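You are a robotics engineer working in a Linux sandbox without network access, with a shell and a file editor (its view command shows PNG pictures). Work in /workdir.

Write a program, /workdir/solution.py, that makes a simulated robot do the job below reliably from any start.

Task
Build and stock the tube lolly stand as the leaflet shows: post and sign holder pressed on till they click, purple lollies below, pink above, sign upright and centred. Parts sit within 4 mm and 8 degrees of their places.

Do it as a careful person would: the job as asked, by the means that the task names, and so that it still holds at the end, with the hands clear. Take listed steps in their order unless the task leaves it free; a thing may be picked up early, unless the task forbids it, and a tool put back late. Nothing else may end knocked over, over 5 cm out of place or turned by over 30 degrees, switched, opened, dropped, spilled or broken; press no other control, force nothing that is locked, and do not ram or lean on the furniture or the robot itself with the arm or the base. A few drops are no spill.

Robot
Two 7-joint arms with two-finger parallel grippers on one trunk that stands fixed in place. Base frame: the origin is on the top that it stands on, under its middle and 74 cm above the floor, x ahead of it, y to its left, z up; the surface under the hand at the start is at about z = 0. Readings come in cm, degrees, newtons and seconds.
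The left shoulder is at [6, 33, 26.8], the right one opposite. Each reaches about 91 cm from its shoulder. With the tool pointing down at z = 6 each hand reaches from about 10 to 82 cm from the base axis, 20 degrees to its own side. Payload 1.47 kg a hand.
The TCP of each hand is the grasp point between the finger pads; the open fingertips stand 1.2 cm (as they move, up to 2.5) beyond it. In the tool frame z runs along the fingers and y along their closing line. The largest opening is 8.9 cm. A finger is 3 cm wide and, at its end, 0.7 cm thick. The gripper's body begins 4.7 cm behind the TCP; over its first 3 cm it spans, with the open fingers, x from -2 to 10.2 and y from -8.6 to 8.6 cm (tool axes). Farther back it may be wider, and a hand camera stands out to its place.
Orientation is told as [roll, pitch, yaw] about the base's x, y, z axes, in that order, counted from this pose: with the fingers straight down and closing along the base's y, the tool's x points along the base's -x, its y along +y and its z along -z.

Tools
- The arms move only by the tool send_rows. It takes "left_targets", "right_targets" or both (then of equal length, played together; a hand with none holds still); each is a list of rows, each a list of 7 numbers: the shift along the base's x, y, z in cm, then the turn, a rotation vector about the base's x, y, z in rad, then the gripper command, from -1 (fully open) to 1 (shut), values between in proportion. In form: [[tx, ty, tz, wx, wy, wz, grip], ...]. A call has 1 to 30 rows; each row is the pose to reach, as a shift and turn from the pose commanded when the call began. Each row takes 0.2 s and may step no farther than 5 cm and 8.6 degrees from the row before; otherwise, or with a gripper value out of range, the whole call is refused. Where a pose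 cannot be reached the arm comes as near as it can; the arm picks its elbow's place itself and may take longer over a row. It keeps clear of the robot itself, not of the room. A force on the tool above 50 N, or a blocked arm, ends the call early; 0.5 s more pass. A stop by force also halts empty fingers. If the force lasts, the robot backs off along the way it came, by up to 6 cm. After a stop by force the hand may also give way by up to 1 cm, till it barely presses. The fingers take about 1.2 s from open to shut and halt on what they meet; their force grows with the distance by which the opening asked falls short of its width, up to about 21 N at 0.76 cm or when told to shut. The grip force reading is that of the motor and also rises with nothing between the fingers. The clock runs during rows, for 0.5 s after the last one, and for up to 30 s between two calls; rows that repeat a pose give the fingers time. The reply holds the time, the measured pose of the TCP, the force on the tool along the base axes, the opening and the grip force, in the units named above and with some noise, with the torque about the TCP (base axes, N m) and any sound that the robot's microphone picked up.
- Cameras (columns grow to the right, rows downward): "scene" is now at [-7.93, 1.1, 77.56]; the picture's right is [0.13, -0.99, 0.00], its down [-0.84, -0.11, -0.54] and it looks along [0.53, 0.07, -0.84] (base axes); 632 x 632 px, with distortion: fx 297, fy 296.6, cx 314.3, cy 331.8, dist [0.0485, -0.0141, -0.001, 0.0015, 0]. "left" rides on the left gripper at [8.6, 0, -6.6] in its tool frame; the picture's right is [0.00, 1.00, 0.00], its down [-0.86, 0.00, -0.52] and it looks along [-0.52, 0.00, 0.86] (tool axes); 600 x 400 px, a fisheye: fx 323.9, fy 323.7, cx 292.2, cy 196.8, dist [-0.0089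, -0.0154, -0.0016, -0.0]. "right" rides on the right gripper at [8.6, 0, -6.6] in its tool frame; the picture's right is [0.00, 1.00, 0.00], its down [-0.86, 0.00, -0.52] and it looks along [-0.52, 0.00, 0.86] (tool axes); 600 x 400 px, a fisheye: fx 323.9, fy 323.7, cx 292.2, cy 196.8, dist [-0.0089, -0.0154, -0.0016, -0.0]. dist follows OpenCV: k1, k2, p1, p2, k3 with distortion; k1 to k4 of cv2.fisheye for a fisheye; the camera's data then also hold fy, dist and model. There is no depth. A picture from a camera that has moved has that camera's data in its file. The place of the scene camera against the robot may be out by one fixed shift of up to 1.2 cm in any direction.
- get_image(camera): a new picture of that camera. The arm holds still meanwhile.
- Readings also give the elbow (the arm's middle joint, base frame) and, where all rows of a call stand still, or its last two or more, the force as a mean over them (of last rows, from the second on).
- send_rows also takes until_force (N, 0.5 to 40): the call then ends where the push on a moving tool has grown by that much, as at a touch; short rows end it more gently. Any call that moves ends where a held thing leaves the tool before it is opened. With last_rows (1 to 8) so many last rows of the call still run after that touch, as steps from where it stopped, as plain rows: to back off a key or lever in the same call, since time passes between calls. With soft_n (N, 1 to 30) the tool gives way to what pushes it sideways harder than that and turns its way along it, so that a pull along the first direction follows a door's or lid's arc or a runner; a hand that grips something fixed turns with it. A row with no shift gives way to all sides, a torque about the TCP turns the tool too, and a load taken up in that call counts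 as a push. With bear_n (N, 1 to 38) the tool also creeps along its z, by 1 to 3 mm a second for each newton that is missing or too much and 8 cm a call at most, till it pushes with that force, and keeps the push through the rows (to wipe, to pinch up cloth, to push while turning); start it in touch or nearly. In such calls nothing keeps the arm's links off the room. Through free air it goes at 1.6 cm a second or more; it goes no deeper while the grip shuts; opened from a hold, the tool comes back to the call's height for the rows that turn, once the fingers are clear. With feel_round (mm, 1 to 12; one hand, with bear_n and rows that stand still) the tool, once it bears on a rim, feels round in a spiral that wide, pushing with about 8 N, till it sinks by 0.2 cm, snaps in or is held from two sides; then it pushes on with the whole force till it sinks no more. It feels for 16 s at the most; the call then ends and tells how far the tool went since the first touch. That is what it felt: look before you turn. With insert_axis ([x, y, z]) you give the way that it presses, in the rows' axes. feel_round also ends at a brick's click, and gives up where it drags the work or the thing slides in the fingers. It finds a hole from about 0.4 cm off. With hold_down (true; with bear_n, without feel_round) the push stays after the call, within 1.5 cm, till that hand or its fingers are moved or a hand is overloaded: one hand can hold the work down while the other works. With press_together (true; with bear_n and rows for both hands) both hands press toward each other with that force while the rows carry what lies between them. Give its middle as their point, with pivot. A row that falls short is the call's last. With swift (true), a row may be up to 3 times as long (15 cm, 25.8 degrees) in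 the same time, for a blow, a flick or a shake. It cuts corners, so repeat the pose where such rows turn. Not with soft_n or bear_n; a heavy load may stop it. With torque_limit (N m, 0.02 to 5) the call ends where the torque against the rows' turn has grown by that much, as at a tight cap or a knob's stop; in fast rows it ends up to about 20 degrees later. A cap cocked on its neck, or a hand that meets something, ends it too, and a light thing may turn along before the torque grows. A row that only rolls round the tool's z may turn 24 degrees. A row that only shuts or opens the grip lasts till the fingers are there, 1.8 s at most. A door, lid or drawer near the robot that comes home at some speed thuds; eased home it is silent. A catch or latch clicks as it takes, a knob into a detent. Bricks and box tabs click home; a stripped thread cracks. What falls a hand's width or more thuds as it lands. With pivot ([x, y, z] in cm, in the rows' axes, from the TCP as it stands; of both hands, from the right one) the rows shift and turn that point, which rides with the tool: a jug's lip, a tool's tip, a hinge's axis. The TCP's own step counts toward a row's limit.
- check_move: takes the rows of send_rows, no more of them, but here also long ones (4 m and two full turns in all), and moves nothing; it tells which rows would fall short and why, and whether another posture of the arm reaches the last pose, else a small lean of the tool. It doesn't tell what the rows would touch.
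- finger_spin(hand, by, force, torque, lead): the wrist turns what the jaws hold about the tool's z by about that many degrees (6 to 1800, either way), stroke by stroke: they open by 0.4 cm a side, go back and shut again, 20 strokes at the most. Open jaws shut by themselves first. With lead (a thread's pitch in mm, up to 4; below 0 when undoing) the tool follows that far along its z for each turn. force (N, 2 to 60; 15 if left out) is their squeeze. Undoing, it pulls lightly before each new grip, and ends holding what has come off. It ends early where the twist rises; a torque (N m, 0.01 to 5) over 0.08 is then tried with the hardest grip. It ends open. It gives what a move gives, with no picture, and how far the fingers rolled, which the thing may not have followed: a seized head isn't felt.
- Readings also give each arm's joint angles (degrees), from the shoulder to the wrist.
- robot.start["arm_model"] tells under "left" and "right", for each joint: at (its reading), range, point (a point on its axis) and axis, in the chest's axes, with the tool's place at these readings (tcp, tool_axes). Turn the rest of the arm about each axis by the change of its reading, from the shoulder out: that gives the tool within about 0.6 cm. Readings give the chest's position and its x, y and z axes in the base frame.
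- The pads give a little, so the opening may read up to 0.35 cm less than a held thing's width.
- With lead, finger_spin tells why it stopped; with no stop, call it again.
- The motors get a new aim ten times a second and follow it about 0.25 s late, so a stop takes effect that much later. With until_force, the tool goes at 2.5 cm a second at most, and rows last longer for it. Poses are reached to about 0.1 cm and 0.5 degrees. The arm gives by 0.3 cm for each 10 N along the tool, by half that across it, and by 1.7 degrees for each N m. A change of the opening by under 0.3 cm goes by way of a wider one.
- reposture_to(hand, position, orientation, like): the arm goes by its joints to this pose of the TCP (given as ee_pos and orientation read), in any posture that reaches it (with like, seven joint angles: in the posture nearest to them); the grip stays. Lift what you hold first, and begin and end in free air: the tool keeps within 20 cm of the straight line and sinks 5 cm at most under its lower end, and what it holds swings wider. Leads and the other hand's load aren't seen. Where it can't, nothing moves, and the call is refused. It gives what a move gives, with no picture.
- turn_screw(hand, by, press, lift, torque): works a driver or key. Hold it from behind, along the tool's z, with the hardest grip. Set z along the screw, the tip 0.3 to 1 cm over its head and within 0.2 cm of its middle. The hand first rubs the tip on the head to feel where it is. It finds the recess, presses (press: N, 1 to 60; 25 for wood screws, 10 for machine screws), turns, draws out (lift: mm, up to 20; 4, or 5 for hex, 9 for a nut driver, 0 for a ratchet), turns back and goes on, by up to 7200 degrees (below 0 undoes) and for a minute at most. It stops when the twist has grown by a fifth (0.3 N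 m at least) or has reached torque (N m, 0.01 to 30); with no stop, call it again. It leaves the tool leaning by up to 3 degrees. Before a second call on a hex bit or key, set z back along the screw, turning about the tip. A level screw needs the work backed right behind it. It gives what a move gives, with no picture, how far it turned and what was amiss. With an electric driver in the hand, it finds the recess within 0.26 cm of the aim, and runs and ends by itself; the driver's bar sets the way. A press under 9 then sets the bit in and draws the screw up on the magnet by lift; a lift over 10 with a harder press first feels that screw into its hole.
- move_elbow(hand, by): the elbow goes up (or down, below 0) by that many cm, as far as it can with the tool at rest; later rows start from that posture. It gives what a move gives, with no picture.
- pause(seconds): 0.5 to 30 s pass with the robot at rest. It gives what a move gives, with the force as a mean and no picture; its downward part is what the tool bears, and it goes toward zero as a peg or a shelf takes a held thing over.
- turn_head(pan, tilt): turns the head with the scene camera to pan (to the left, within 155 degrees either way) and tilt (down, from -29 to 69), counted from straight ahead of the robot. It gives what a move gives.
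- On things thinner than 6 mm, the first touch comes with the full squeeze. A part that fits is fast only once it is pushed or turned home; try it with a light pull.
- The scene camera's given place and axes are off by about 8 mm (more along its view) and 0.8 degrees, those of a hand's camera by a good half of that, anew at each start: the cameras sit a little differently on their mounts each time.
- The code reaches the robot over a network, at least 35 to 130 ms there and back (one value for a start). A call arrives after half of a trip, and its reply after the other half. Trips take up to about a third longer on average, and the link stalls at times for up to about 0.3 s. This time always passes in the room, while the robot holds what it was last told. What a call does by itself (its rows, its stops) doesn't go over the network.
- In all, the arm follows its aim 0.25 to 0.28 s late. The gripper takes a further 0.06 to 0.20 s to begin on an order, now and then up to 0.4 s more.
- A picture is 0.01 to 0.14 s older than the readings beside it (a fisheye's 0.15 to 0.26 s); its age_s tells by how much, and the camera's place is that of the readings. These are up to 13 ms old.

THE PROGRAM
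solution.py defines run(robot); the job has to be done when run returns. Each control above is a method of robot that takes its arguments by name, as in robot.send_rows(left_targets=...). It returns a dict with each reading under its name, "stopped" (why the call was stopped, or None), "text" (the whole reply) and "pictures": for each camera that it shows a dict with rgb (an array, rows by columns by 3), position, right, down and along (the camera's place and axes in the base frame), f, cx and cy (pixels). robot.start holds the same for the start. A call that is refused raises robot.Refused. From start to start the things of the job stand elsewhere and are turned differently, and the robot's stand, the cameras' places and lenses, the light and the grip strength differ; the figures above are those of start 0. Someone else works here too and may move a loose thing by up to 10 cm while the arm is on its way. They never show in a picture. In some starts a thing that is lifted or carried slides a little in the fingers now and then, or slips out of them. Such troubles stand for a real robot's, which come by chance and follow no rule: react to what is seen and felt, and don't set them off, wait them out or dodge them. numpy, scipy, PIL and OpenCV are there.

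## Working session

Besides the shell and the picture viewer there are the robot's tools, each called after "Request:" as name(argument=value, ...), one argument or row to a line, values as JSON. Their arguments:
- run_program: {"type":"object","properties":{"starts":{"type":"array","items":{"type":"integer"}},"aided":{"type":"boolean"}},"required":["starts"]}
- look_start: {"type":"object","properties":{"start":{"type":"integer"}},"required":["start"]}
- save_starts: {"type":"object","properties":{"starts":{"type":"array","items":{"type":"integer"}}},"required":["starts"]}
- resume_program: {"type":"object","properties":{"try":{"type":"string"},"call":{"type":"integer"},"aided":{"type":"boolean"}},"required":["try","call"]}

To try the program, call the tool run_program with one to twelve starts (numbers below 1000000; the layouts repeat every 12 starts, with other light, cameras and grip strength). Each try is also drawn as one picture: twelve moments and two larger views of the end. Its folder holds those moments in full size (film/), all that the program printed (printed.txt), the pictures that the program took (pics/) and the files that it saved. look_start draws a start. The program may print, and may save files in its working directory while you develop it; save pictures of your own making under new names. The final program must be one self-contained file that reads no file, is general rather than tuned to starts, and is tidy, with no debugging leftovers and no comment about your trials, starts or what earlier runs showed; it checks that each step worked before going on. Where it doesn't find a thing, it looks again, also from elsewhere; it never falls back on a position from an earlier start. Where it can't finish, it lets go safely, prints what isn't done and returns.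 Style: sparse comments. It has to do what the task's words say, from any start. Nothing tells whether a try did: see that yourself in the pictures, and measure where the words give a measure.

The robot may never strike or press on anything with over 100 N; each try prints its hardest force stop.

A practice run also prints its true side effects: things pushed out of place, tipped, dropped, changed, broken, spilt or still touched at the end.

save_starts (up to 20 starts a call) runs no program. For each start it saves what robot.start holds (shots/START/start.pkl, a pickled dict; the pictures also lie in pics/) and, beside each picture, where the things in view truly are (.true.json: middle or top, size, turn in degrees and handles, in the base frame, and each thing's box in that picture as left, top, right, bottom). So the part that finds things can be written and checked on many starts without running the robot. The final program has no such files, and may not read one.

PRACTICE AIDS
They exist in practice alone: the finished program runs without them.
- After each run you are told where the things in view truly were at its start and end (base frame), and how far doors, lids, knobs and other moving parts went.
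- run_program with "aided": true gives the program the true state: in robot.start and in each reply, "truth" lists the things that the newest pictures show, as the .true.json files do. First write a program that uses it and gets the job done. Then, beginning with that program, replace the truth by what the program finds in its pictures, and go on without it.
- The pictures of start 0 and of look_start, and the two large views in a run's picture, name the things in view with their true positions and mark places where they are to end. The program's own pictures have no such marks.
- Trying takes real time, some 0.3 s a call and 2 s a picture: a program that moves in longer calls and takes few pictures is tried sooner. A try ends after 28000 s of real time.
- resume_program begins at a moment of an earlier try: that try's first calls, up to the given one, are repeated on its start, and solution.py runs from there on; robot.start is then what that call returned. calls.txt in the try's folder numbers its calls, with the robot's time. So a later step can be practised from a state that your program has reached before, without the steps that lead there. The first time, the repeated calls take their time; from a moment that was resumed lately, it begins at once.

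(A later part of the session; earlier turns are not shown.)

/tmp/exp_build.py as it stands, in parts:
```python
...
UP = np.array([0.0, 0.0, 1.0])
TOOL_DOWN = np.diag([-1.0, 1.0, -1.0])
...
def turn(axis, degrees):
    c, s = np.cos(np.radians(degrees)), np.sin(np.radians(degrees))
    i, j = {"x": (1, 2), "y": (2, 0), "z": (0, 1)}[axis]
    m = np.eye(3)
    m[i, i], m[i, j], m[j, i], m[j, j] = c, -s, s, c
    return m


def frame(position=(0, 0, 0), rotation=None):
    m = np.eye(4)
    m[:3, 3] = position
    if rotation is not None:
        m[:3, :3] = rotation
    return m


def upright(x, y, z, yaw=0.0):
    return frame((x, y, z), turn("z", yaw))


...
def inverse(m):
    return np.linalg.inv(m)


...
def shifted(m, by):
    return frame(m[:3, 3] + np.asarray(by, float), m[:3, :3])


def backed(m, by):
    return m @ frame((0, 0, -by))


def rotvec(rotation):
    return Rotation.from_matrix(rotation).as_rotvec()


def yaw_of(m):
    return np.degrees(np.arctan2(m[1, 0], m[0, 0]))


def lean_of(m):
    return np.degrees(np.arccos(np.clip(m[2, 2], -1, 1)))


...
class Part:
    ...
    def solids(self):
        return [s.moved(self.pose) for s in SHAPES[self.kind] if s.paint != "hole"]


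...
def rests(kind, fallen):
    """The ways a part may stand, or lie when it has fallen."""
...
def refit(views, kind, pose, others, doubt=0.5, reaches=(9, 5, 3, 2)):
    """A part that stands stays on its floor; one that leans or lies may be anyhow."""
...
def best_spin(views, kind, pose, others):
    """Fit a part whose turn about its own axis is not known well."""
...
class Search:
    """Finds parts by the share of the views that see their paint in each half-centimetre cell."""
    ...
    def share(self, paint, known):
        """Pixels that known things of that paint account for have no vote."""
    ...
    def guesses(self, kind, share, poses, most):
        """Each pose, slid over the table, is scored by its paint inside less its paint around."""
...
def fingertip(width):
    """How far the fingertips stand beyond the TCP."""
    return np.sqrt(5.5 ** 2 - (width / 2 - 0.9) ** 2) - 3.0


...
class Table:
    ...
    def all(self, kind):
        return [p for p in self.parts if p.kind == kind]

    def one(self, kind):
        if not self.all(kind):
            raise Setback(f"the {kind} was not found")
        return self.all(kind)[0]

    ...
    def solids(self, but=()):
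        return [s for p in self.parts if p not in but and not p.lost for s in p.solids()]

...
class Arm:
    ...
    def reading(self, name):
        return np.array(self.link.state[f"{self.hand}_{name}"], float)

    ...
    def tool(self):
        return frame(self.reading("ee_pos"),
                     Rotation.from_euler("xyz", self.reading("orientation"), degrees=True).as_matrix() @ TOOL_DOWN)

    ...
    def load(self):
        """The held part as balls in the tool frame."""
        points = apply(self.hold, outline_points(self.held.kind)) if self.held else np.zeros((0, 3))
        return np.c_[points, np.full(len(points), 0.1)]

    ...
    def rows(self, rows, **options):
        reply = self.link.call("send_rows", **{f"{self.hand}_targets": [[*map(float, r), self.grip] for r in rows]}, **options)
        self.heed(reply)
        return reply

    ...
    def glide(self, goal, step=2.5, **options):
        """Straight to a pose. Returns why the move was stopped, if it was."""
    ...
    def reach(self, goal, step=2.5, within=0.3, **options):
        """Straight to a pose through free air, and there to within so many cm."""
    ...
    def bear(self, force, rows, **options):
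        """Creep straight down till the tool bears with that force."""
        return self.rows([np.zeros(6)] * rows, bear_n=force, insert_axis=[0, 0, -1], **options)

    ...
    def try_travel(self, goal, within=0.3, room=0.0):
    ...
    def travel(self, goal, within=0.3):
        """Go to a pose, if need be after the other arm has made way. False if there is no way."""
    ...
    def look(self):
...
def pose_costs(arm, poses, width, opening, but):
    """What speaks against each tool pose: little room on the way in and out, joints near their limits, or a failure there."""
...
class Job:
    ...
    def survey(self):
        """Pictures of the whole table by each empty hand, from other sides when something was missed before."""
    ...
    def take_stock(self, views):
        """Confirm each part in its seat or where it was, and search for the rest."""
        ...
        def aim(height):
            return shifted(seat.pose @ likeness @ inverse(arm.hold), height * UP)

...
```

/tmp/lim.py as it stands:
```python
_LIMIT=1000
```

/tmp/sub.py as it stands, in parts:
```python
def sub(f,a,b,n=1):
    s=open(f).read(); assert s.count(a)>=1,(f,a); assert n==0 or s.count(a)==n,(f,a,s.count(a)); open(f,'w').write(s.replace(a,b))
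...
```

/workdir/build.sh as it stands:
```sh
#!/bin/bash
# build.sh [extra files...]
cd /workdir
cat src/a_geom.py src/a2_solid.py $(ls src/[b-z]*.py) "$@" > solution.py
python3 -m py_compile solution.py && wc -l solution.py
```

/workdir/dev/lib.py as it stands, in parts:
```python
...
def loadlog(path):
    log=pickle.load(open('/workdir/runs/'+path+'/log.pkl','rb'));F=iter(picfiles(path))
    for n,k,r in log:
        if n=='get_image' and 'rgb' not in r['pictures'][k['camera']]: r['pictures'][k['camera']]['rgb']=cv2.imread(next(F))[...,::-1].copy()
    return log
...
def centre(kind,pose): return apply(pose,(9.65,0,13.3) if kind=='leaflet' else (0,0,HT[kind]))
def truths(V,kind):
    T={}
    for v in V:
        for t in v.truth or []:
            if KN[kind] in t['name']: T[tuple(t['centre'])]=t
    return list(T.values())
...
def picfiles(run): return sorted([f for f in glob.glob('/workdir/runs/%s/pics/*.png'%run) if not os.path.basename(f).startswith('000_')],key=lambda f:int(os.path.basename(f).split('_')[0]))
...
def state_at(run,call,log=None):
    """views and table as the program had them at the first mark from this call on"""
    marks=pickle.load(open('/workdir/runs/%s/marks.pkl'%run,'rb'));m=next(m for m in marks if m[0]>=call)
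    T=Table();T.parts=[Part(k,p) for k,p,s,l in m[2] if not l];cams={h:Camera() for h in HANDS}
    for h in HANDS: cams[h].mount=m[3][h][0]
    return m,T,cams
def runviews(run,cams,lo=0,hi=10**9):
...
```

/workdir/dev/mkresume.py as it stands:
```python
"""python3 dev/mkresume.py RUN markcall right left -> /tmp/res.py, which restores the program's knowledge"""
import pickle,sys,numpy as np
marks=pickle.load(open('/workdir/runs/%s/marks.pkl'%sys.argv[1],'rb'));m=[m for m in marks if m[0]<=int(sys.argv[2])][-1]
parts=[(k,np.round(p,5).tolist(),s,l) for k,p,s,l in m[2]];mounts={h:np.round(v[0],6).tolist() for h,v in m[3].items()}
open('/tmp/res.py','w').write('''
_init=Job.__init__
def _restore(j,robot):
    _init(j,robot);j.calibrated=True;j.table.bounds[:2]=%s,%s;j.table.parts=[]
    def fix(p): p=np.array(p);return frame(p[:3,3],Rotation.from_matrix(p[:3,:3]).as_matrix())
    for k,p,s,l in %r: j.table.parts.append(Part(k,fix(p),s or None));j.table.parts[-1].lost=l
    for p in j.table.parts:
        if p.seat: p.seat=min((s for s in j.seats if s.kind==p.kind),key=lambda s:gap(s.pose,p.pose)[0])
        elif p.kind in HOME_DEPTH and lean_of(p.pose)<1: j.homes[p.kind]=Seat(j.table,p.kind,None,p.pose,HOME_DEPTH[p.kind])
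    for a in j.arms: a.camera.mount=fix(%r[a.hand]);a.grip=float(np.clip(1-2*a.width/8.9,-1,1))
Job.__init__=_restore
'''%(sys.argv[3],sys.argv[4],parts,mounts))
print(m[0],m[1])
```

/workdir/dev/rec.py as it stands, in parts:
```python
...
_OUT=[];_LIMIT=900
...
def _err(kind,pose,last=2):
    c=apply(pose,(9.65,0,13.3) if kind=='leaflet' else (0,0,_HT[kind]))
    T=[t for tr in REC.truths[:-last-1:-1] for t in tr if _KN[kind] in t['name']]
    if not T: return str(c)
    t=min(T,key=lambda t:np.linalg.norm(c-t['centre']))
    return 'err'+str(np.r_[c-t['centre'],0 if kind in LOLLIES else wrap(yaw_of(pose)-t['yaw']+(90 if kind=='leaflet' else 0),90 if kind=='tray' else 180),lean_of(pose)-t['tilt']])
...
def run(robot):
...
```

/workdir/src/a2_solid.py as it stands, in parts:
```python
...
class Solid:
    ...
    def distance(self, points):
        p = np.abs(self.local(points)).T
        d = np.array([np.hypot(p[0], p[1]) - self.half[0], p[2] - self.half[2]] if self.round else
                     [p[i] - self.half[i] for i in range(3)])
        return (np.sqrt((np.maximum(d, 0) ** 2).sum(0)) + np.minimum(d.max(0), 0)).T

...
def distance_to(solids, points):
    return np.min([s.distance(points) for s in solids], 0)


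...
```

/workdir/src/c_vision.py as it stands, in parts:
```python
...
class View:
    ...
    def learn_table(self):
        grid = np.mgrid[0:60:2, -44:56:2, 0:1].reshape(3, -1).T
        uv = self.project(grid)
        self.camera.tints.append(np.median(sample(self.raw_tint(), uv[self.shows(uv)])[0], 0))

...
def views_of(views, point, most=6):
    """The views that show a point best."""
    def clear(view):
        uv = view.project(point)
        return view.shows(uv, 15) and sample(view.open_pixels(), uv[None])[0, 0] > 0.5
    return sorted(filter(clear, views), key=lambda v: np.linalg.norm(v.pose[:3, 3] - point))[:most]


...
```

```bash
cd /workdir && cat dev/lib.py; ls dev; cat dev/t1.py
```

```text
import glob,pickle,time,os
for _f in sorted(glob.glob('/workdir/src/*.py'),key=lambda f:f.replace('a_','a0')): exec(compile(open(_f).read(),_f,'exec'))
np.set_printoptions(precision=2,suppress=True,linewidth=170)
def tool_of(st,h): return frame(st[h+'_ee_pos'],Rotation.from_euler('xyz',st[h+'_orientation'],degrees=True).as_matrix()@TOOL_DOWN)
COLS=[cylinder(5,0,31,None,6,y) for y in (-33,33)]
def loadlog(path):
    log=pickle.load(open('/workdir/runs/'+path+'/log.pkl','rb'));F=iter(picfiles(path))
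    for n,k,r in log:
        if n=='get_image' and 'rgb' not in r['pictures'][k['camera']]: r['pictures'][k['camera']]['rgb']=cv2.imread(next(F))[...,::-1].copy()
    return log
def logviews(path,cams=None,learn=True):
    log=loadlog(path);out=[];last=log[0][2]
    cams=cams or {h:Camera() for h in HANDS}
    for i,(n,k,r) in enumerate(log):
        if isinstance(r,dict) and 'clock' in r: last=r
        if n=='get_image':
            h=k['camera'];T=tool_of(last,h)
            v=View(r['pictures'][h],cams[h],finger_solids(T,last[h+'_width'])+COLS+TRUNK);v.hand=h;v.truth=r.get('truth');v.call=i;v.state=last;v.tool=T;out.append(v)
            if learn and len(out)<=13: v.learn_table()
    return out
KN={'foot':'weighted stand foot','tier':'upper tier','sign':'stand sign','post':'stand post','holder':'sign holder','purple':'purple tube lolly','pink':'pink tube lolly','leaflet':'leaflet','tray':'lolly tray','block':'parts block','rest':'sign rest'}
HT={'foot':1.9,'tier':1.2,'sign':4.5,'post':7.35,'holder':3.9,'purple':4,'pink':4,'tray':1.1,'block':1.3,'rest':1}
def centre(kind,pose): return apply(pose,(9.65,0,13.3) if kind=='leaflet' else (0,0,HT[kind]))
def truths(V,kind):
    T={}
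    for v in V:
        for t in v.truth or []:
            if KN[kind] in t['name']: T[tuple(t['centre'])]=t
    return list(T.values())
def err(V,kind,pose):
    c=centre(kind,pose);T=truths(V,kind)
    if not T: return None
    t=min(T,key=lambda t:np.linalg.norm(c-t['centre']))
    return np.r_[c-t['centre'],0 if kind in('purple','pink') else wrap(yaw_of(pose)-t['yaw']+(90 if kind=='leaflet' else 0),90 if kind=='tray' else 180),lean_of(pose)-t['tilt']]
def bgr(v,gain=1.4): return np.ascontiguousarray((255*(v.rgb[...,::-1]/255.)**(1/gain)).astype(np.uint8))
def tile(ims,cols,out):
    H=max(i.shape[0] for i in ims);W=max(i.shape[1] for i in ims)
    ims=[np.pad(i,((0,H-i.shape[0]),(0,W-i.shape[1]),(0,0))) for i in ims]
    while len(ims)%cols: ims.append(ims[0]*0)
    cv2.imwrite('/workdir/pics/'+out,np.vstack([np.hstack(ims[i:i+cols]) for i in range(0,len(ims),cols)]))
def draw(v,kind,pose,others=(),size=380,pad=12,gain=1.4,marks=True):
    e=Edges(v,kind,pose,2,others);pts=e.expected if len(e.expected) else v.project(pose[:3,3])[None]
    c=(pts.max(0)+pts.min(0))/2;r=(pts.max(0)-pts.min(0)).max()/2+pad;s=size/(2*r)
    M=np.array([[-s,0,size/2+s*c[0]],[0,-s,size/2+s*c[1]]]);im=cv2.warpAffine(bgr(v,gain),M,(size,size),flags=cv2.INTER_CUBIC)
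    if marks:
      for p,f,w,o in zip(e.expected,e.found,e.weight,e.outline):
        P=lambda p:tuple(int(x) for x in np.round((M@np.r_[p,1])*16))
        cv2.circle(im,P(p),20,((0,255,0) if o else (255,255,0)) if w>.3 else (0,0,255),-1,cv2.LINE_AA,4)
        if w>.3: cv2.line(im,P(p),P(f),(255,0,255),1,cv2.LINE_AA,4)
    return im
def ortho(v,o,ex,ey,w,h,s=40,grid=1.,gain=1.5):
    a=np.arange(w[0]*s,w[1]*s)/s;b=np.arange(h[1]*s,h[0]*s,-1)/s
    P=np.array(o,float)+a[None,:,None]*np.array(ex,float)+b[:,None,None]*np.array(ey,float)
    uv=v.project(P).astype(np.float32);im=cv2.remap(bgr(v,gain),uv[...,0],uv[...,1],cv2.INTER_CUBIC);ov=im.copy()
    for x in np.arange(np.ceil(w[0]/grid)*grid,w[1],grid):
        u=int(round((x-w[0])*s));cv2.line(ov,(u,0),(u,im.shape[0]),(255,0,0),1);[cv2.putText(i,'%g'%x,(u+1,10),0,.35,(0,255,255)) for i in (im,ov)]
    for y in np.arange(np.ceil(h[0]/grid)*grid,h[1],grid):
        u=int(round((h[1]-y)*s));cv2.line(ov,(0,u),(im.shape[1],u),(255,0,0),1);[cv2.putText(i,'%g'%y,(0,u-1),0,.35,(0,255,255)) for i in (im,ov)]
    return cv2.addWeighted(im,.75,ov,.25,0)
def cams_of(m):
    cams={h:Camera() for h in HANDS}
    for h,x in zip(HANDS,np.reshape(m,(2,6))): cams[h].mount=twist(x)
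    return cams
def mv(c): return np.r_[c.mount[:3,3],np.degrees(rotvec(c.mount[:3,:3]))]
def tagged(run,cams):
    V={v.call:v for v in logviews(run,cams,learn=False)};D={}
    for i,t,h,hold in pickle.load(open('/workdir/runs/%s/tags.pkl'%run,'rb')):
        V[i].hold=hold;D.setdefault(t,V[i])
    return D
def picfiles(run): return sorted([f for f in glob.glob('/workdir/runs/%s/pics/*.png'%run) if not os.path.basename(f).startswith('000_')],key=lambda f:int(os.path.basename(f).split('_')[0]))
def readpic(f):
    import json
    p=json.load(open(f[:-4]+'.json'));p['rgb']=cv2.imread(f)[...,::-1].copy();return p
def rawsheet(run,idx,cols=4,scale=.55,out='a.png'):
    F=picfiles(run);ims=[]
    for i in idx:
        im=cv2.resize((255*(cv2.imread(F[i])/255.)**(1/1.3)).astype(np.uint8),None,fx=scale,fy=scale,interpolation=cv2.INTER_AREA);cv2.putText(im,'%d %s'%(i,os.path.basename(F[i])[:-4]),(3,14),0,.45,(0,255,255));ims.append(im)
    tile(ims,cols,out)
def state_at(run,call,log=None):
    """views and table as the program had them at the first mark from this call on"""
    marks=pickle.load(open('/workdir/runs/%s/marks.pkl'%run,'rb'));m=next(m for m in marks if m[0]>=call)
    T=Table();T.parts=[Part(k,p) for k,p,s,l in m[2] if not l];cams={h:Camera() for h in HANDS}
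    for h in HANDS: cams[h].mount=m[3][h][0]
    return m,T,cams
def runviews(run,cams,lo=0,hi=10**9):
    log=pickle.load(open('/workdir/runs/'+run+'/log.pkl','rb'));F=iter(picfiles(run));out=[];last=log[0][2];n0=0
    class L: state=last
    T=Table();A={h:Arm(L,h,T) for h in HANDS};A['left'].other,A['right'].other=A['right'],A['left'];time.sleep=lambda s:None
    for i,(n,k,r) in enumerate(log):
        if isinstance(r,dict) and 'clock' in r: L.state=r
        if n=='get_image':
            f=next(F);n0+=1;h=k['camera']
            if n0>13 and not lo<=i<=hi: continue
            r['pictures'][h]['rgb']=cv2.imread(f)[...,::-1].copy();L.call=lambda *a,**k:r;A[h].camera=cams[h];v=A[h].look()
            v.hand=h;v.truth=r.get('truth');v.call=i;v.state=L.state;v.tool=A[h].tool
            if n0<=13: v.learn_table()
            if lo<=i<=hi: out.append(v)
    return out
b1.py
base0.py
calls.py
dims.py
fake.py
finals.py
kin0.py
lib.py
mk_holds.py
mkresume.py
mount0.npy
rec.py
t1.py
t_holder.py
t_holds.py
t_holds2.py
t_sign.py
tucks.py
v0.py
exec(open('/workdir/dev/lib.py').read());exec(open('/workdir/dev/fake.py').read())
import sys
EDGE={0:-52,1:-52,2:-47,3:-57,4:-52,5:-52,6:-52,7:-52,8:-63,9:-55.5,10:-52.5,11:-51.5}
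def mkjob(s):
    R=Fake(s);J=Job(R);J.table.parts=truth_parts(s);J.table.bounds[:2]=EDGE[s],62
    for a in J.arms: R.put(a.hand,a.chain.solve(a.rest)[0][0]);J.link.state=R.st
    return R,J
def show(g): return '%s %s %s cost %.1f pitch %.0f w %.1f'%(g.kind,g.source[:3,3],g.arm.hand,g.total,lean_of(g.pose@frame(rotation=TOOL_DOWN)),g.width)
def step(R,J,loose,seats,say=print):
    for i in range(4):
        t=time.time();g=J.plan(loose,seats)
        if not g: say('  NO PLAN',loose[0].kind,[p.pose[:3,3] for p in loose],'%.0fs'%(time.time()-t));return False
        a,part=g.arm,g.part;R.put(a.hand,a.chain.solve(a.rest)[0][0]);J.link.state=R.st;a.tucked=False
        a.other.make_way(g.source@g.pose);a.open_to(g.opening);tk=a.other.tucked
        if not a.travel(backed(g.source@g.pose,7)): a.shunned.append(g.source@g.pose);say('  no route',show(g));continue
        for S in (seats,None):
            S=S or J.spare_seats(part)
            c,pose,seat=min([(*best_turn(a,part.kind,[s.pose],g.pose,g.width,g.width+.8,[part,*J.nearby(part.kind)]),s) for s in S],key=lambda c:c[0])
            if np.isfinite(c): break
        if g.total>5 or S is not seats or i or tk or a.other.tucked: say('  ',show(g),'tuck'*bool(tk),'late tuck'*bool(a.other.tucked and not tk),'direct' if S is seats else 'restage %s lean %.0f'%(pose[:3,3],lean_of(pose)),'%.0fs'%(time.time()-t))
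        part.pose=pose
        if S is seats: part.seat=seat;return True
    return False
if __name__=='__main__':
  for s in map(int,sys.argv[1:]):
    R,J=mkjob(s);print('--',s)
    while seats:=J.empty_seats():
        seats=[x for x in seats if x.kind==seats[0].kind];loose=[p for p in J.table.all(seats[0].kind) if not p.seat]
        if not step(R,J,loose,seats): loose[0].pose,loose[0].seat=seats[0].pose,seats[0]
```

```bash
cd /workdir && grep -n "distance_to(" src/*.py | cut -c1-170; cat /tmp/sub.py; grep -n "class Replay" -A25 -r dev | head -50
```

```text
src/a2_solid.py:93:def distance_to(solids, points):
src/c_zsearch.py:22:    away = distance_to(solids, points)
src/c_zsearch.py:172:                    vacant = distance_to(known, apply(fit.pose, [middle_of(kind)]))[0] > -0.3
src/g_job.py:258:        merit = np.minimum(distance_to(others, spots), 10) - np.linalg.norm(spots - (32, 0, 1), axis=1) / 15
src/g_job.py:265:                if distance_to(others, apply(pose, outline)).min() > 2:
def sub(f,a,b,n=1):
    s=open(f).read(); assert s.count(a)>=1,(f,a); assert n==0 or s.count(a)==n,(f,a,s.count(a)); open(f,'w').write(s.replace(a,b))
A='src/e_arm.py';P='src/f_plan.py';G='src/g_job.py';Z='src/c_zsearch.py';V='src/c_vision.py'
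```

```bash
cd /workdir && python3 - <<'E'
exec(open('/tmp/sub.py').read())
sub('src/a2_solid.py',"return np.min([s.distance(points) for s in solids], 0)","return np.min([np.full(len(points), np.inf), *(s.distance(points) for s in solids)], 0)")
E
cat > dev/replay.py <<'E'
"""python3 dev/replay.py RUN [calls]: feeds a recorded run's replies to the present program for as long as it asks the same"""
import sys
exec(open('/workdir/dev/lib.py').read());exec(open('/workdir/dev/rec.py').read())
time.sleep=lambda s:None
class Replay:
    class Refused(Exception): pass
    def __init__(s,run,n):
        s.log=loadlog(run)[:n];s.start=s.log[0][2];s.i=0
    def __getattr__(s,name):
        def call(**k):
            s.i+=1
            if s.i>=len(s.log) or s.log[s.i][0]!=name: raise KeyboardInterrupt
            r=s.log[s.i][2]
            if isinstance(r,str): raise s.Refused(r)
            return r
        return call
R=Replay(sys.argv[1],int(sys.argv[2]) if len(sys.argv)>2 else 10**6)
try: run(R)
except KeyboardInterrupt: pass
print('followed to',R.i,'of',len(R.log));print('\n'.join(l[:150] for l in _OUT[:int(sys.argv[3]) if len(sys.argv)>3 else 8]))
E
(python3 dev/replay.py 030_start48 90 > /tmp/a.txt 2>&1 &  python3 dev/replay.py 030_start55 90 > /tmp/b.txt 2>&1; wait); cat /tmp/a.txt /tmp/b.txt
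```

```text
calls 90, real 51 s, cpu 50 s
followed to 90 of 90
  56 STOCK 10 views; edges [-52.   66.5  66. ] [array([ 0.17,  0.37, -0.41,  0.09,  0.5 , -0.59]), array([-0.01,  0.01,  0.79, -0.47, -0.  ,  0.06])]
  56       post  [19.46 11.36  0.8 ] lean 0 err[ 0.06 -0.04 -0.05 -6.61  0.  ]
  56       missing [] empty 12
  56 PICK purple left [48.6  39.49  0.  ] lean 0 cost 0.1 pitch 0
  62    hover err[0.09 0.03 0.   0.   0.  ] sup [0.93] n 89
  65    picked True w 2.16
  72    base foot err[ 0.   -0.02  0.   -0.02  0.  ] sup [0.7 0.7] n1173 moved 0.00 0.0
  72    hold  err[ 0.03  0.03 -0.04  0.    0.22] sup [0.73 0.79] n145 tip moved [-0.1 -0.  -0. ] swing -0.3
calls 90, real 47 s, cpu 47 s
followed to 90 of 90
  56 STOCK 10 views; edges [-52.  66.  66.] [array([-0.12, -0.19, -0.49, -0.57, -0.06, -0.02]), array([ 0.07, -0.04, -0.21,  0.02,  0.06, -0.2 ])]
  56       holder  [22.21 11.71  1.09] lean 81 err[-0.05 -0.05  0.03 -4.12 -0.47]
  56       missing [] empty 12
  56 PICK purple left [31.97 53.96  0.  ] lean 0 cost 0.1 pitch 0
  62    hover err[ 0.04 -0.01  0.    0.    0.  ] sup [0.94] n 60
  65    picked True w 2.16
  71    base foot err[-0.07  0.03  0.    0.12  0.  ] sup [0.64 0.65] n931 moved 0.00 0.0
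  71    hold  err[-0.07  0.04 -0.02  0.   -0.65] sup [0.79 0.83] n127 tip moved [-0.04  0.04 -0.02] swing -0.1
```

```bash
cd /workdir && ./build.sh && cp solution.py keep/v1.py && rm -rf keep/src_v1 && cp -r src keep/src_v1
```

```text
1823 solution.py
```

Request:
run_program(
  starts=[72,73],
  aided=false,
)

```text
start 72: the program ran to its end; ended at 871 s after 408 calls; force stops 0; side effects: none; picture: runs/033_start72/film.png
truly, at the start (base frame, cm): weighted stand foot middle [36.8, -4.1, 1.9], turned 82.0 degrees; upper tier middle [35.0, 17.2, 1.2], turned 46.0 degrees; stand sign middle [20.5, -8.8, 5.1], turned -68.0 degrees; purple tube lolly middle [30.7, 51.3, 4.0], turned -66.0 degrees; purple tube lolly middle [48.6, 39.6, 4.0], turned -71.0 degrees; purple tube lolly middle [22.3, 19.3, 4.0], turned 115.0 degrees; purple tube lolly middle [46.8, 28.1, 4.0], turned 18.0 degrees; pink tube lolly middle [14.6, -18.0, 4.0], turned 124.0 degrees; pink tube lolly middle [31.0, -16.5, 4.0], turned 3.0 degrees; pink tube lolly middle [20.2, -16.9, 4.0], turned 93.0 degrees; pink tube lolly middle [37.7, -36.1, 4.0], turned -101.0 degrees; stand post middle [19.4, 11.4, 8.2], turned -108.0 degrees; sign holder middle [3.4, 17.2, 3.9], turned -92.0 degrees; leaflet middle [59.6, 10.8, 13.3], turned -90.0 degrees; grape lolly tray middle [33.0, 39.0, 1.1], turned -90.0 degrees; parts block middle [18.4, 8.1, 1.3], turned -108.0 degrees
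truly, at the end (base frame, cm): weighted stand foot middle [36.8, -4.2, 1.9], turned 82.0 degrees; upper tier middle [36.8, -4.1, 13.8], turned -98.0 degrees; stand sign middle [36.8, -4.0, 25.8], turned -98.0 degrees; purple tube lolly middle [30.3, -3.2, 5.8], turned -149.0 degrees; purple tube lolly middle [37.8, 2.4, 5.8], turned -124.0 degrees; purple tube lolly middle [35.9, -10.7, 5.8], turned 47.0 degrees; purple tube lolly middle [43.3, -5.1, 5.8], turned 25.0 degrees; pink tube lolly middle [34.4, -0.9, 17.0], turned 70.0 degrees; pink tube lolly middle [39.3, -7.4, 17.0], turned 55.0 degrees; pink tube lolly middle [33.6, -6.6, 17.0], turned 55.0 degrees; pink tube lolly middle [40.1, -1.6, 17.0], turned -80.0 degrees; stand post middle [36.8, -4.2, 9.4], turned -98.0 degrees; sign holder middle [36.8, -4.2, 19.0], turned -98.0 degrees; grape lolly tray middle [33.0, 39.0, 1.1], turned -90.0 degrees; strawberry lolly tray middle [33.0, -25.0, 1.1], turned -90.0 degrees; leaflet middle [59.6, 10.8, 13.3], turned -90.0 degrees
The stand is built and stocked.

start 73: the program ran to its end; ended at 1008 s after 436 calls; force stops 0; side effects: none; picture: runs/033_start73/film.png
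truly, at the start (base frame, cm): weighted stand foot middle [35.8, 6.4, 1.9], turned -90.0 degrees; upper tier middle [34.1, 23.3, 1.2], turned -98.0 degrees; stand sign middle [29.3, -8.8, 5.1], turned -123.0 degrees; purple tube lolly middle [19.4, 18.9, 4.0], turned 9.0 degrees; purple tube lolly middle [38.9, 50.4, 4.0], turned 110.0 degrees; purple tube lolly middle [13.8, 43.5, 4.0], turned 22.0 degrees; purple tube lolly middle [6.8, 12.1, 4.0], turned 19.0 degrees; pink tube lolly middle [48.2, -19.1, 4.0], turned -57.0 degrees; pink tube lolly middle [35.5, -33.9, 4.4], turned 132.0 degrees; pink tube lolly middle [29.3, -22.8, 4.4], turned -167.0 degrees; pink tube lolly middle [26.5, -16.5, 4.0], turned -11.0 degrees; stand post middle [20.3, 10.2, 8.2], turned -83.0 degrees; sign holder middle [23.6, -4.0, 0.8], turned 176.0 degrees; leaflet middle [57.8, 14.1, 13.3], turned -91.0 degrees; sign rest middle [29.3, -8.8, 1.0], turned -123.0 degrees; grape lolly tray middle [33.0, 39.0, 1.1], turned -90.0 degrees
truly, at the end (base frame, cm): weighted stand foot middle [35.8, 6.4, 1.9], turned -90.0 degrees; upper tier middle [35.8, 6.4, 13.8], turned 90.0 degrees; stand sign middle [35.7, 6.4, 25.8], turned -90.0 degrees; purple tube lolly middle [35.8, -0.1, 5.8], turned -6.0 degrees; purple tube lolly middle [35.8, 13.1, 5.8], turned 19.0 degrees; purple tube lolly middle [42.4, 6.3, 5.8], turned -98.0 degrees; purple tube lolly middle [29.2, 6.4, 5.8], turned 18.0 degrees; pink tube lolly middle [32.9, 3.6, 17.0], turned -41.0 degrees; pink tube lolly middle [38.7, 3.6, 17.0], turned -78.0 degrees; pink tube lolly middle [32.8, 9.4, 17.0], turned 15.0 degrees; pink tube lolly middle [38.7, 9.4, 17.0], turned 108.0 degrees; stand post middle [35.8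, 6.4, 9.4], turned -90.0 degrees; sign holder middle [35.8, 6.5, 19.0], turned -89.0 degrees; strawberry lolly tray middle [33.6, -29.0, 1.1], turned -102.0 degrees; leaflet middle [57.8, 14.1, 13.3], turned -91.0 degrees; grape lolly tray middle [33.0, 39.0, 1.1], turned -90.0 degrees
The stand is built and stocked.
```

```bash
cd /workdir && cat > /tmp/t.py <<'E'
exec(open('/workdir/dev/lib.py').read())
run='031_start53'
print(len(picfiles(run)),[os.path.basename(f) for f in picfiles(run)[:3]])
m,T,cams=state_at(run,86)
log=pickle.load(open('/workdir/runs/'+run+'/log.pkl','rb'));print(sum(n=='get_image' for n,k,r in log))
V=runviews(run,cams,50,90)
for v in V: v.learn_table()
print(len(V),truths(V,'sign'))
known=T.solids(T.all('sign'))
S=Search(V,(-10,-52),(70,66));sh=S.share('teal',known)
for fallen in (False,True):
    t=time.time()
    for score,pose in S.guesses('sign',sh,rests('sign',fallen),8 if fallen else 3):
        views=S.views_of('sign',pose);f=best_spin(views,'sign',pose,known)
        print(fallen,'%.2f'%score,centre('sign',pose),'lean %.0f yaw %.0f'%(lean_of(pose),yaw_of(pose)),'->',centre('sign',f.pose),'lean %.0f yaw %.0f'%(lean_of(f.pose),yaw_of(f.pose)),'sup %.2f n %d merit %.2f'%(f.support,f.count,f.agreeing/(f.count+60)+.5*score),np.array(f.each))
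    print(time.time()-t)
E
python3 /tmp/t.py 2>&1 | cut -c1-260; grep -n "def fit_part" -A16 src/c_vision.py; grep -n "def middle_of" -A4 src/*.py
```

```text
30 ['383_left.png', '390_left.png', '392_left.png']
29
13 [{'name': 'stand sign', 'centre': [42.4, -13.3, 0.2], 'size': [11.0, 0.3, 9.0], 'yaw': -115.0, 'tilt': 90, 'foot_top_z': [0.0, 0.3]}]
Traceback (most recent call last):
  File "/tmp/t.py", line 14, in <module>
    views=S.views_of('sign',pose);f=best_spin(views,'sign',pose,known)
                                    ~~~~~~~~~^^^^^^^^^^^^^^^^^^^^^^^^^
  File "/workdir/src/c_zsearch.py", line 95, in best_spin
    return refit(views, kind, pose, others)
  File "/workdir/src/c_zsearch.py", line 74, in refit
    return fit_part(views, kind, upright(*pose[:2, 3], height, yaw_of(pose)), doubt * np.array([1, 1, 0, 0, 0, spin]), reaches, others)
  File "/workdir/src/c_vision.py", line 242, in fit_part
    fit = Fit(scene, spread[free], reaches, others)
  File "/workdir/src/c_vision.py", line 200, in __init__
    trust = np.concatenate([e.weight for e in edges])
ValueError: need at least one array to concatenate
227:def fit_part(views, kind, pose, spread, reaches, others=(), about=None):
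228-    """Refine a pose. `spread` is the doubt about shifts (cm) and turns (degrees) in the frame `about`."""
229-    about = pose @ frame(middle_of(kind)) if about is None else about
230-    spread = np.array(spread, float)
231-    free, rest, eyes = spread > 0, inverse(about) @ pose, [v.pose for v in views]
232-
233-    def place(x):
234-        full = np.zeros(6)
235-        full[free] = x
236-        return about @ twist(full) @ rest
237-
238-    def scene(x):
239-        placed = place(x)
240-        return [(view, eye, kind, placed) for view, eye in zip(views, eyes)]
241-
242-    fit = Fit(scene, spread[free], reaches, others)
243-    fit.pose = place(fit.x)
src/c_vision.py:222:def middle_of(kind):
src/c_vision.py-223-    """The middle of what is seen best of a part."""
src/c_vision.py-224-    return np.mean([s.pose[:3, 3] for s in SHAPES[kind] if s.paint], 0)
src/c_vision.py-225-
src/c_vision.py-226-
```

```bash
cd /workdir && python3 - <<'E'
exec(open('/tmp/sub.py').read())
sub('dev/lib.py',"F=iter(picfiles(run));out=[];last=log[0][2];n0=0","F=picfiles(run);F=iter(F[len(F)-sum(n=='get_image' for n,k,r in log):]);out=[];last=log[0][2];n0=0")
E
sed -i 's/views=S.views_of(.sign.,pose);f=/views=S.views_of("sign",pose)\n        if len(views)<2: continue\n        f=/' /tmp/t.py; python3 /tmp/t.py 2>&1 | cut -c1-260
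```

```text
30 ['383_left.png', '390_left.png', '392_left.png']
29
13 [{'name': 'stand sign', 'centre': [42.4, -13.3, 0.2], 'size': [11.0, 0.3, 9.0], 'yaw': -115.0, 'tilt': 90, 'foot_top_z': [0.0, 0.3]}]
False 0.29 [ 39.71 -11.31   5.1 ] lean 0 yaw 60 -> [ 39.5  -11.99   5.1 ] lean 0 yaw 64 sup 0.18 n 515 merit 0.31 [0.13 0.22 0.03 0.24 0.36]
False 0.27 [ 43.68 -13.27   5.1 ] lean 0 yaw 54 -> [ 43.76 -12.71   5.1 ] lean 0 yaw 52 sup 0.16 n 499 merit 0.27 [0.09 0.08 0.1  0.29 0.23]
False 0.26 [ 40.9  -12.14   5.1 ] lean 0 yaw 174 -> [ 41.43 -12.65   5.1 ] lean 0 yaw 173 sup 0.10 n 841 merit 0.23 [0.03 0.07 0.11 0.14 0.12]
0.601917028427124
True 0.68 [ 41.88 -13.91   0.2 ] lean 90 yaw 64 -> [ 42.49 -13.35   0.43] lean 93 yaw 65 sup 0.81 n 972 merit 1.11 [0.85 0.83 0.86 0.8  0.73]
True 0.63 [ 41.93 -13.44   1.31] lean 104 yaw 64 -> [ 42.49 -13.34   0.29] lean 91 yaw 65 sup 0.83 n 1058 merit 1.10 [0.82 0.87 0.81 0.72 0.89]
True 0.60 [ 42.4  -12.76   0.2 ] lean 90 yaw 56 -> [ 42.49 -13.34   0.28] lean 91 yaw 65 sup 0.83 n 1058 merit 1.08 [0.82 0.86 0.82 0.71 0.89]
True 0.59 [ 42.39 -13.41   1.36] lean 75 yaw 64 -> [ 42.5  -13.32   0.25] lean 91 yaw 65 sup 0.82 n 1060 merit 1.07 [0.83 0.86 0.8  0.7  0.89]
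True 0.54 [ 42.64 -12.57   0.2 ] lean 90 yaw -56 -> [ 42.92 -12.91   1.09] lean 82 yaw -57 sup 0.13 n 1004 merit 0.39 [0.12 0.12 0.14 0.14 0.13]
True 0.53 [ 41.93 -14.59   1.31] lean 104 yaw 72 -> [ 42.49 -13.35   0.45] lean 93 yaw 65 sup 0.81 n 972 merit 1.03 [0.86 0.83 0.85 0.79 0.73]
True 0.52 [ 41.55 -12.51   1.31] lean 104 yaw 40 -> [ 42.51 -13.25   0.42] lean 92 yaw 65 sup 0.67 n 1028 merit 0.89 [0.5  0.8  0.69 0.46 0.83]
True 0.50 [ 42.57 -13.04   0.2 ] lean 90 yaw 136 -> [ 42.27 -13.29   3.98] lean 68 yaw 138 sup 0.21 n 940 merit 0.45 [0.11 0.33 0.12 0.33 0.16]
1.8473889827728271
```

```bash
cd /workdir && cat > /tmp/t2.py <<'E'
import glob,pickle,numpy as np
np.set_printoptions(precision=1,suppress=True)
for f in sorted(glob.glob('runs/*/log.pkl')):
    import os
    if os.path.getsize(f)>3e7: continue
    try: log=pickle.load(open(f,'rb'))
    except Exception as e: continue
    shut=None
    for i,(n,k,r) in enumerate(log):
        if not isinstance(r,dict) or 'clock' not in r: continue
        for h in ('left','right'):
            t=k.get(h+'_targets')
            if t and len(t)==1 and t[0][6]==1 and not any(t[0][:6]) and n=='send_rows': shut=(i,h,np.array(r[h+'_ee_pos']),r['clock'])
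        if 'left the tool' in str(r.get('stopped')) and shut:
            print(f.split('/')[1],i,n,'calls since shut',i-shut[0],'dt %.1f'%(r['clock']-shut[3]),shut[2],np.array(r[shut[1]+'_ee_pos'])-shut[2])
E
python3 /tmp/t2.py; grep -l "slipped" runs/*/dev.txt | wc -l; ls runs/*/dev.txt | wc -l; grep -h "slipped" runs/*/dev.txt | cut -c1-100
```

```text
009_start0 136 reposture_to calls since shut 5 dt 7.0 [ 20.2 -16.9   7.8] [ 2.7  1.  14.1]
013_start0 84 reposture_to calls since shut 5 dt 7.9 [48.8 39.6  7.8] [-10.8 -37.   13.3]
020_start19 83 send_rows calls since shut 5 dt 15.3 [32.  54.   7.8] [  7.8 -42.9   8.2]
020_start19 249 reposture_to calls since shut 5 dt 38.3 [16.9 20.2 14.2] [ 24.  -53.2  25.8]
020_start20 111 reposture_to calls since shut 4 dt 10.7 [52.  38.3  7.8] [-19.4 -44.7  13.2]
024_start38 141 send_rows calls since shut 3 dt 8.8 [52.6 31.4  7.7] [ 0.1 -0.   3.7]
030_start48 117 reposture_to calls since shut 4 dt 7.1 [46.7 28.1  7.8] [ -3.5 -33.3  13.2]
030_start57 260 reposture_to calls since shut 4 dt 6.3 [20.  -4.   7.8] [ 1.4  0.3 13. ]
030_start57 473 reposture_to calls since shut 4 dt 9.3 [22.6  7.1  3.8] [11.6  5.1 22.8]
8
53
  83   ! place the purple slipped out of the fingers
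 211   ! place the tier slipped out of the fingers
  84   ! place the purple slipped out of the fingers
 112   ! place the purple slipped out of the fingers
 142   ! place the purple slipped out of the fingers
 118   ! place the purple slipped out of the fingers
 261   ! place the pink slipped out of the fingers
 474   ! place the pink slipped out of the fingers
 224   ! place the holder slipped out of the fingers
```

```bash
cd /workdir && python3 dev/mkresume.py 031_start53 90 -52 66 && cat > /tmp/exp.py <<'E'

def _w(j):
    sign=j.table.one('sign')
    sign.pose=upright(42.49,-13.34,0.15,65)@frame(rotation=turn('x',90))@frame((0,0,-4.5))
    spans=[frame((0,0,4.5),turn('x',face)@turn('z',roll)@TOOL_DOWN)@frame((0,0,0.1-fingertip(8.87))) for face in (-90,90) for roll in (0,180)]
    opts=[(pose_costs(a,[sign.pose@s],8.87,8.87,[sign])[0],a,s) for a in j.arms for s in spans]
    print([round(o[0],1) for o in opts])
    c,a,s=min(opts,key=lambda o:o[0]);aim=sign.pose@s
    a.travel(backed(aim,7));views=[a.look()]
    f=refit(views,'sign',sign.pose,j.table.solids([sign]));print(f.support,_err('sign',f.pose))
    tip=frame((0,4.43,fingertip(8.87)))
    def at(y,z,roll): return aim@tip@frame((0,y,z),turn('x',roll))@inverse(tip)
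    def st(t): print(t,(inverse(aim)@a.tool)[:3,3],np.degrees(rotvec((inverse(aim)@a.tool)[:3,:3])),a.width,a.reading('contact_force'),a.reading('moment'))
    a.reach(at(0.6,-1.5,7));st('over')
    a.glide(at(0.6,0.5,7),0.4,until_force=3);st('touch')
    z=(inverse(aim@tip)@a.tool@tip)[2,3]-0.06
    a.glide(at(-0.3,z,7),0.3);st('pushed')
    a.glide(at(-0.3,z,2),0.3);st('rolled')
    a.glide(at(-0.3,z,-1),0.3);st('rolled')
    for force in (10,20,30): a.bear(force,8);st(force)
    a.look()
    a.grip=1.0;a.rows([np.zeros(6)]*4);st('shut')
    a.glide(shifted(a.tool,5*UP),0.5);st('up');a.look();print(_err('sign',sign.pose))
Job.work=_w
Job.finish=lambda j:None
E
./build.sh dev/rec.py /tmp/lim.py /tmp/res.py /tmp/exp.py
```

```text
86 stock
1947 solution.py
```

Request:
resume_program(
  try="031_start53",
  call=425,
  aided=true,
)

```text
start 53: the program ran to its end; ended at 924 s after 3 calls; force stops 0; side effects: none; picture: runs/034_start53/film.png
truly, at the start (base frame, cm): weighted stand foot middle [37.4, 5.3, 1.9], turned -82.0 degrees; upper tier middle [25.0, 24.3, 1.2], turned -92.0 degrees; stand sign middle [21.2, -15.0, 5.1], turned -91.0 degrees; purple tube lolly middle [46.1, 28.6, 4.0], turned 133.0 degrees; purple tube lolly middle [42.2, 22.3, 4.0], turned -62.0 degrees; purple tube lolly middle [34.3, 21.3, 4.0], turned 108.0 degrees; pink tube lolly middle [40.1, -9.1, 4.0], turned -176.0 degrees; pink tube lolly middle [34.5, -7.7, 4.0], turned 3.0 degrees; pink tube lolly middle [23.3, -3.9, 4.0], turned 44.0 degrees; pink tube lolly middle [25.3, -35.9, 4.0], turned -159.0 degrees; stand post middle [17.8, 10.2, 8.2], turned -77.0 degrees; sign holder middle [10.4, -5.2, 3.9], turned -163.0 degrees; leaflet middle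 [59.7, 9.2, 13.3], turned -91.0 degrees; grape lolly tray middle [33.0, 39.0, 1.1], turned -90.0 degrees; strawberry lolly tray middle [33.0, -25.0, 1.1], turned -90.0 degrees; sign rest middle [21.2, -15.0, 1.0], turned -91.0 degrees
truly, at the end (base frame, cm): weighted stand foot middle [37.4, 5.3, 1.9], turned -82.0 degrees; stand sign middle [42.5, -13.5, 1.3], turned -116.0 degrees; purple tube lolly middle [31.0, 4.4, 5.8], turned 36.0 degrees; purple tube lolly middle [38.4, -1.2, 5.8], turned -86.0 degrees; purple tube lolly middle [44.0, 6.2, 5.8], turned -83.0 degrees; strawberry lolly tray middle [33.0, -25.0, 1.1], turned -90.0 degrees; sign rest middle [21.2, -15.0, 1.0], turned -91.0 degrees; leaflet middle [59.7, 9.2, 13.3], turned -91.0 degrees; parts block middle [18.6, 6.8, 1.3], turned -77.0 degrees
[np.float64(inf), np.float64(inf), np.float64(inf), np.float64(inf), np.float64(inf), np.float64(inf), np.float64(inf), np.float64(inf)]
  return _methods._mean(a, axis=axis, dtype=dtype,
  ret = ret.dtype.type(ret / rcount)
ValueError: cannot convert float NaN to integer
calls 4, real 5 s, cpu 0 s
```

```bash
cd /workdir && cat > /tmp/exp.py <<'E'

def _w(j):
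    j.table.one('sign').lost=True
    j.take_stock(j.survey())
    sign=j.table.one('sign')
    spans=[frame((0,0,4.5),turn('x',face)@turn('z',roll)@TOOL_DOWN)@frame((0,0,-0.1-fingertip(8.87))) for face in (-90,90) for roll in (0,180)]
    opts=[(pose_costs(a,[backed(sign.pose@s,0.3)],8.87,8.87,[sign])[0],a,s) for a in j.arms for s in spans]
    print(np.array([o[0] for o in opts]))
    c,a,s=min(opts,key=lambda o:o[0]);aim=sign.pose@s
    print(a.travel(backed(aim,7)));views=[a.look()]
    f=refit(views,'sign',sign.pose,j.table.solids([sign]));print(f.support,_err('sign',f.pose),_err('sign',sign.pose),lean_of(f.pose))
    print(sign.pose,aim)
Job.work=_w
Job.finish=lambda j:None
E
./build.sh dev/rec.py /tmp/lim.py /tmp/res.py /tmp/exp.py
```

```text
1936 solution.py
```

Request:
resume_program(
  try="031_start53",
  call=425,
  aided=true,
)

```text
start 53: the program ran to its end; ended at 990 s after 33 calls; force stops 0; side effects: none; picture: runs/035_start53/film.png
truly, at the start (base frame, cm): weighted stand foot middle [37.4, 5.3, 1.9], turned -82.0 degrees; upper tier middle [25.0, 24.3, 1.2], turned -92.0 degrees; stand sign middle [21.2, -15.0, 5.1], turned -91.0 degrees; purple tube lolly middle [46.1, 28.6, 4.0], turned 133.0 degrees; purple tube lolly middle [42.2, 22.3, 4.0], turned -62.0 degrees; purple tube lolly middle [34.3, 21.3, 4.0], turned 108.0 degrees; pink tube lolly middle [40.1, -9.1, 4.0], turned -176.0 degrees; pink tube lolly middle [34.5, -7.7, 4.0], turned 3.0 degrees; pink tube lolly middle [23.3, -3.9, 4.0], turned 44.0 degrees; pink tube lolly middle [25.3, -35.9, 4.0], turned -159.0 degrees; stand post middle [17.8, 10.2, 8.2], turned -77.0 degrees; sign holder middle [10.4, -5.2, 3.9], turned -163.0 degrees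; leaflet middle [59.7, 9.2, 13.3], turned -91.0 degrees; grape lolly tray middle [33.0, 39.0, 1.1], turned -90.0 degrees; strawberry lolly tray middle [33.0, -25.0, 1.1], turned -90.0 degrees; sign rest middle [21.2, -15.0, 1.0], turned -91.0 degrees
truly, at the end (base frame, cm): weighted stand foot middle [37.4, 5.3, 1.9], turned -82.0 degrees; upper tier middle [37.5, 5.3, 13.8], turned -82.0 degrees; stand sign middle [42.5, -13.5, 1.3], turned -116.0 degrees; purple tube lolly middle [31.0, 4.4, 5.8], turned 36.0 degrees; purple tube lolly middle [38.4, -1.2, 5.8], turned -86.0 degrees; purple tube lolly middle [44.0, 6.2, 5.8], turned -83.0 degrees; purple tube lolly middle [36.6, 11.8, 5.8], turned 86.0 degrees; pink tube lolly middle [40.7, 2.8, 17.0], turned -170.0 degrees; pink tube lolly middle [40.0, 8.6, 17.0], turned 178.0 degrees; pink tube lolly middle [35.0, 2.1, 17.0], turned -9.0 degrees; pink tube lolly middle [34.1, 7.8, 17.0], turned 14.0 degrees; stand post middle [37.4, 5.3, 9.4], turned -82.0 degrees; sign holder middle [37.5, 5.3, 19.0], turned 98.0 degrees; strawberry lolly tray middle [33.0, -25.0, 1.1], turned -90.0 degrees; sign rest middle [21.2, -15.0, 1.0], turned -91.0 degrees; leaflet middle [59.7, 9.2, 13.3], turned -91.0 degrees
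[2.87 3.15  inf  inf 1.13 0.38  inf  inf]
True
0.8309104126608637 err[ 0.06 -0.23  0.42  0.54  5.11] err[ 0.14 -0.12  0.06  0.25  2.55] 95.11159232389456
[[  0.43   0.12   0.9   38.61]
 [  0.89   0.15  -0.44 -11.63]
 [ -0.18   0.98  -0.04   1.56]
 [  0.     0.     0.     1.  ]] [[  0.43   0.9   -0.12  42.8 ]
 [  0.89  -0.44  -0.15 -13.42]
 [ -0.18  -0.04  -0.98   2.64]
 [  0.     0.     0.     1.  ]]
calls 34, real 61 s, cpu 12 s
```

```bash
cd /workdir && tail -1 runs/035_start53/calls.txt && python3 dev/mkresume.py 035_start53 90 -52 66 && cat > /tmp/exp.py <<'E'

def _w(j):
    sign=j.table.one('sign');a=j.arms[1];aim=backed(a.tool,-7);span=inverse(sign.pose)@aim
    views=[]
    for side in (-1,1):
        if a.try_travel(aim@frame((0,side*6,-9)),1.0,room=1.0): views.append(a.look())
    a.travel(backed(aim,7));views.append(a.look())
    f=refit(views,'sign',sign.pose,j.table.solids([sign]));print(len(views),f.support,_err('sign',f.pose),lean_of(f.pose))
    aim=f.pose@span
    side=1 if aim[2,1]<0 else -1
    tip=frame((0,side*4.43,fingertip(8.87)))
    def at(y,z,roll): return aim@tip@frame((0,side*y,z),turn('x',side*roll))@inverse(tip)
    def st(t): print(t,(inverse(aim)@a.tool)[:3,3],np.degrees(rotvec((inverse(aim)@a.tool)[:3,:3])),a.width,a.reading('contact_force'),a.reading('moment'))
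    a.reach(at(0.6,-1.5,7));st('over')
    a.glide(at(0.6,0.5,7),0.4,until_force=3);st('touch')
    z=(inverse(aim@tip)@a.tool@tip)[2,3]-0.06
    a.glide(at(-0.3,z,7),0.3);st('pushed')
    a.glide(at(-0.3,z,2),0.3,until_force=10);st('rolled');a.look()
    a.glide(at(-0.3,z,-2),0.3,until_force=25);st('rolled')
    a.look()
    a.grip=1.0;a.rows([np.zeros(6)]*4);st('shut')
    a.glide(shifted(a.tool,5*UP),0.5);st('up');a.look();print(_err('sign',sign.pose))
Job.work=_w
Job.finish=lambda j:None
E
./build.sh dev/rec.py /tmp/lim.py /tmp/res.py /tmp/exp.py
```

```text
458 989.6 s get_image
30 stock
1946 solution.py
```

Request:
resume_program(
  try="035_start53",
  call=458,
  aided=true,
)

```text
start 53: the program ran to its end; ended at 998 s after 8 calls; force stops 0; side effects: none; picture: runs/036_start53/film.png
truly, at the start (base frame, cm): weighted stand foot middle [37.4, 5.3, 1.9], turned -82.0 degrees; upper tier middle [25.0, 24.3, 1.2], turned -92.0 degrees; stand sign middle [21.2, -15.0, 5.1], turned -91.0 degrees; purple tube lolly middle [46.1, 28.6, 4.0], turned 133.0 degrees; purple tube lolly middle [42.2, 22.3, 4.0], turned -62.0 degrees; purple tube lolly middle [34.3, 21.3, 4.0], turned 108.0 degrees; pink tube lolly middle [40.1, -9.1, 4.0], turned -176.0 degrees; pink tube lolly middle [34.5, -7.7, 4.0], turned 3.0 degrees; pink tube lolly middle [23.3, -3.9, 4.0], turned 44.0 degrees; pink tube lolly middle [25.3, -35.9, 4.0], turned -159.0 degrees; stand post middle [17.8, 10.2, 8.2], turned -77.0 degrees; sign holder middle [10.4, -5.2, 3.9], turned -163.0 degrees; leaflet middle [59.7, 9.2, 13.3], turned -91.0 degrees; grape lolly tray middle [33.0, 39.0, 1.1], turned -90.0 degrees; strawberry lolly tray middle [33.0, -25.0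, 1.1], turned -90.0 degrees; sign rest middle [21.2, -15.0, 1.0], turned -91.0 degrees
truly, at the end (base frame, cm): weighted stand foot middle [37.4, 5.3, 1.9], turned -82.0 degrees; upper tier middle [37.5, 5.3, 13.8], turned -82.0 degrees; stand sign middle [42.5, -13.5, 1.3], turned -116.0 degrees; purple tube lolly middle [31.0, 4.4, 5.8], turned 36.0 degrees; purple tube lolly middle [38.4, -1.2, 5.8], turned -86.0 degrees; purple tube lolly middle [44.0, 6.2, 5.8], turned -83.0 degrees; purple tube lolly middle [36.6, 11.8, 5.8], turned 86.0 degrees; pink tube lolly middle [40.7, 2.8, 17.0], turned -170.0 degrees; pink tube lolly middle [40.0, 8.6, 17.0], turned 178.0 degrees; pink tube lolly middle [35.0, 2.1, 17.0], turned -9.0 degrees; pink tube lolly middle [34.1, 7.8, 17.0], turned 14.0 degrees; stand post middle [37.4, 5.3, 9.4], turned -82.0 degrees; sign holder middle [37.5, 5.3, 19.0], turned 98.0 degrees; strawberry lolly tray middle [33.0, -25.0, 1.1], turned -90.0 degrees; sign rest middle [21.2, -15.0, 1.0], turned -91.0 degrees; leaflet middle [59.7, 9.2, 13.3], turned -91.0 degrees
  return _methods._mean(a, axis=axis, dtype=dtype,
  ret = ret.dtype.type(ret / rcount)
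ValueError: cannot convert float NaN to integer
calls 9, real 8 s, cpu 0 s
```

```bash
cd /workdir && tail -8 runs/036_start53/dev.txt | cut -c1-170; grep -n "def learn_table" -A12 src/c_vision.py; sed -i 's/^    f=refit(views/    [v.learn_table() for v in views]\n    f=refit(views/' /tmp/exp.py; ./build.sh dev/rec.py /tmp/lim.py /tmp/res.py /tmp/exp.py
```

```text
  File "solution.py", line 109, in fixed_edges
    return np.vstack([line_points(np.insert(signs, axis, 0) * half, axis, half[axis], spacing)
                      ~~~~~~~~~~~^^^^^^^^^^^^^^^^^^^^^^^^^^^^^^^^^^^^^^^^^^^^^^^^^^^^^^^^^^^^^
  File "solution.py", line 101, in line_points
    steps = np.linspace(-reach, reach, 2 + int(2 * reach / spacing) if reach > 0.05 else 0)[:, None]
                                           ~~~^^^^^^^^^^^^^^^^^^^^^
ValueError: cannot convert float NaN to integer

77:    def learn_table(self):
78-        grid = np.mgrid[0:60:2, -44:56:2, 0:1].reshape(3, -1).T
79-        uv = self.project(grid)
80-        self.camera.tints.append(np.median(sample(self.raw_tint(), uv[self.shows(uv)])[0], 0))
81-
82-    def colour(self, paint):
83-        """How much each pixel looks like that paint, from 0 to 1."""
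84-        def make():
85-            red, blue, light = self.tint().transpose(2, 0, 1)
86-            lit = ramp(light, -2.4, -1.9)
87-            if paint == "teal":
88-                return ramp(-red, 0.12, 0.4) * ramp(-np.abs(blue - 0.03), -0.4, -0.25) * lit
89-            if paint in ("purple", "pink"):
1947 solution.py
```

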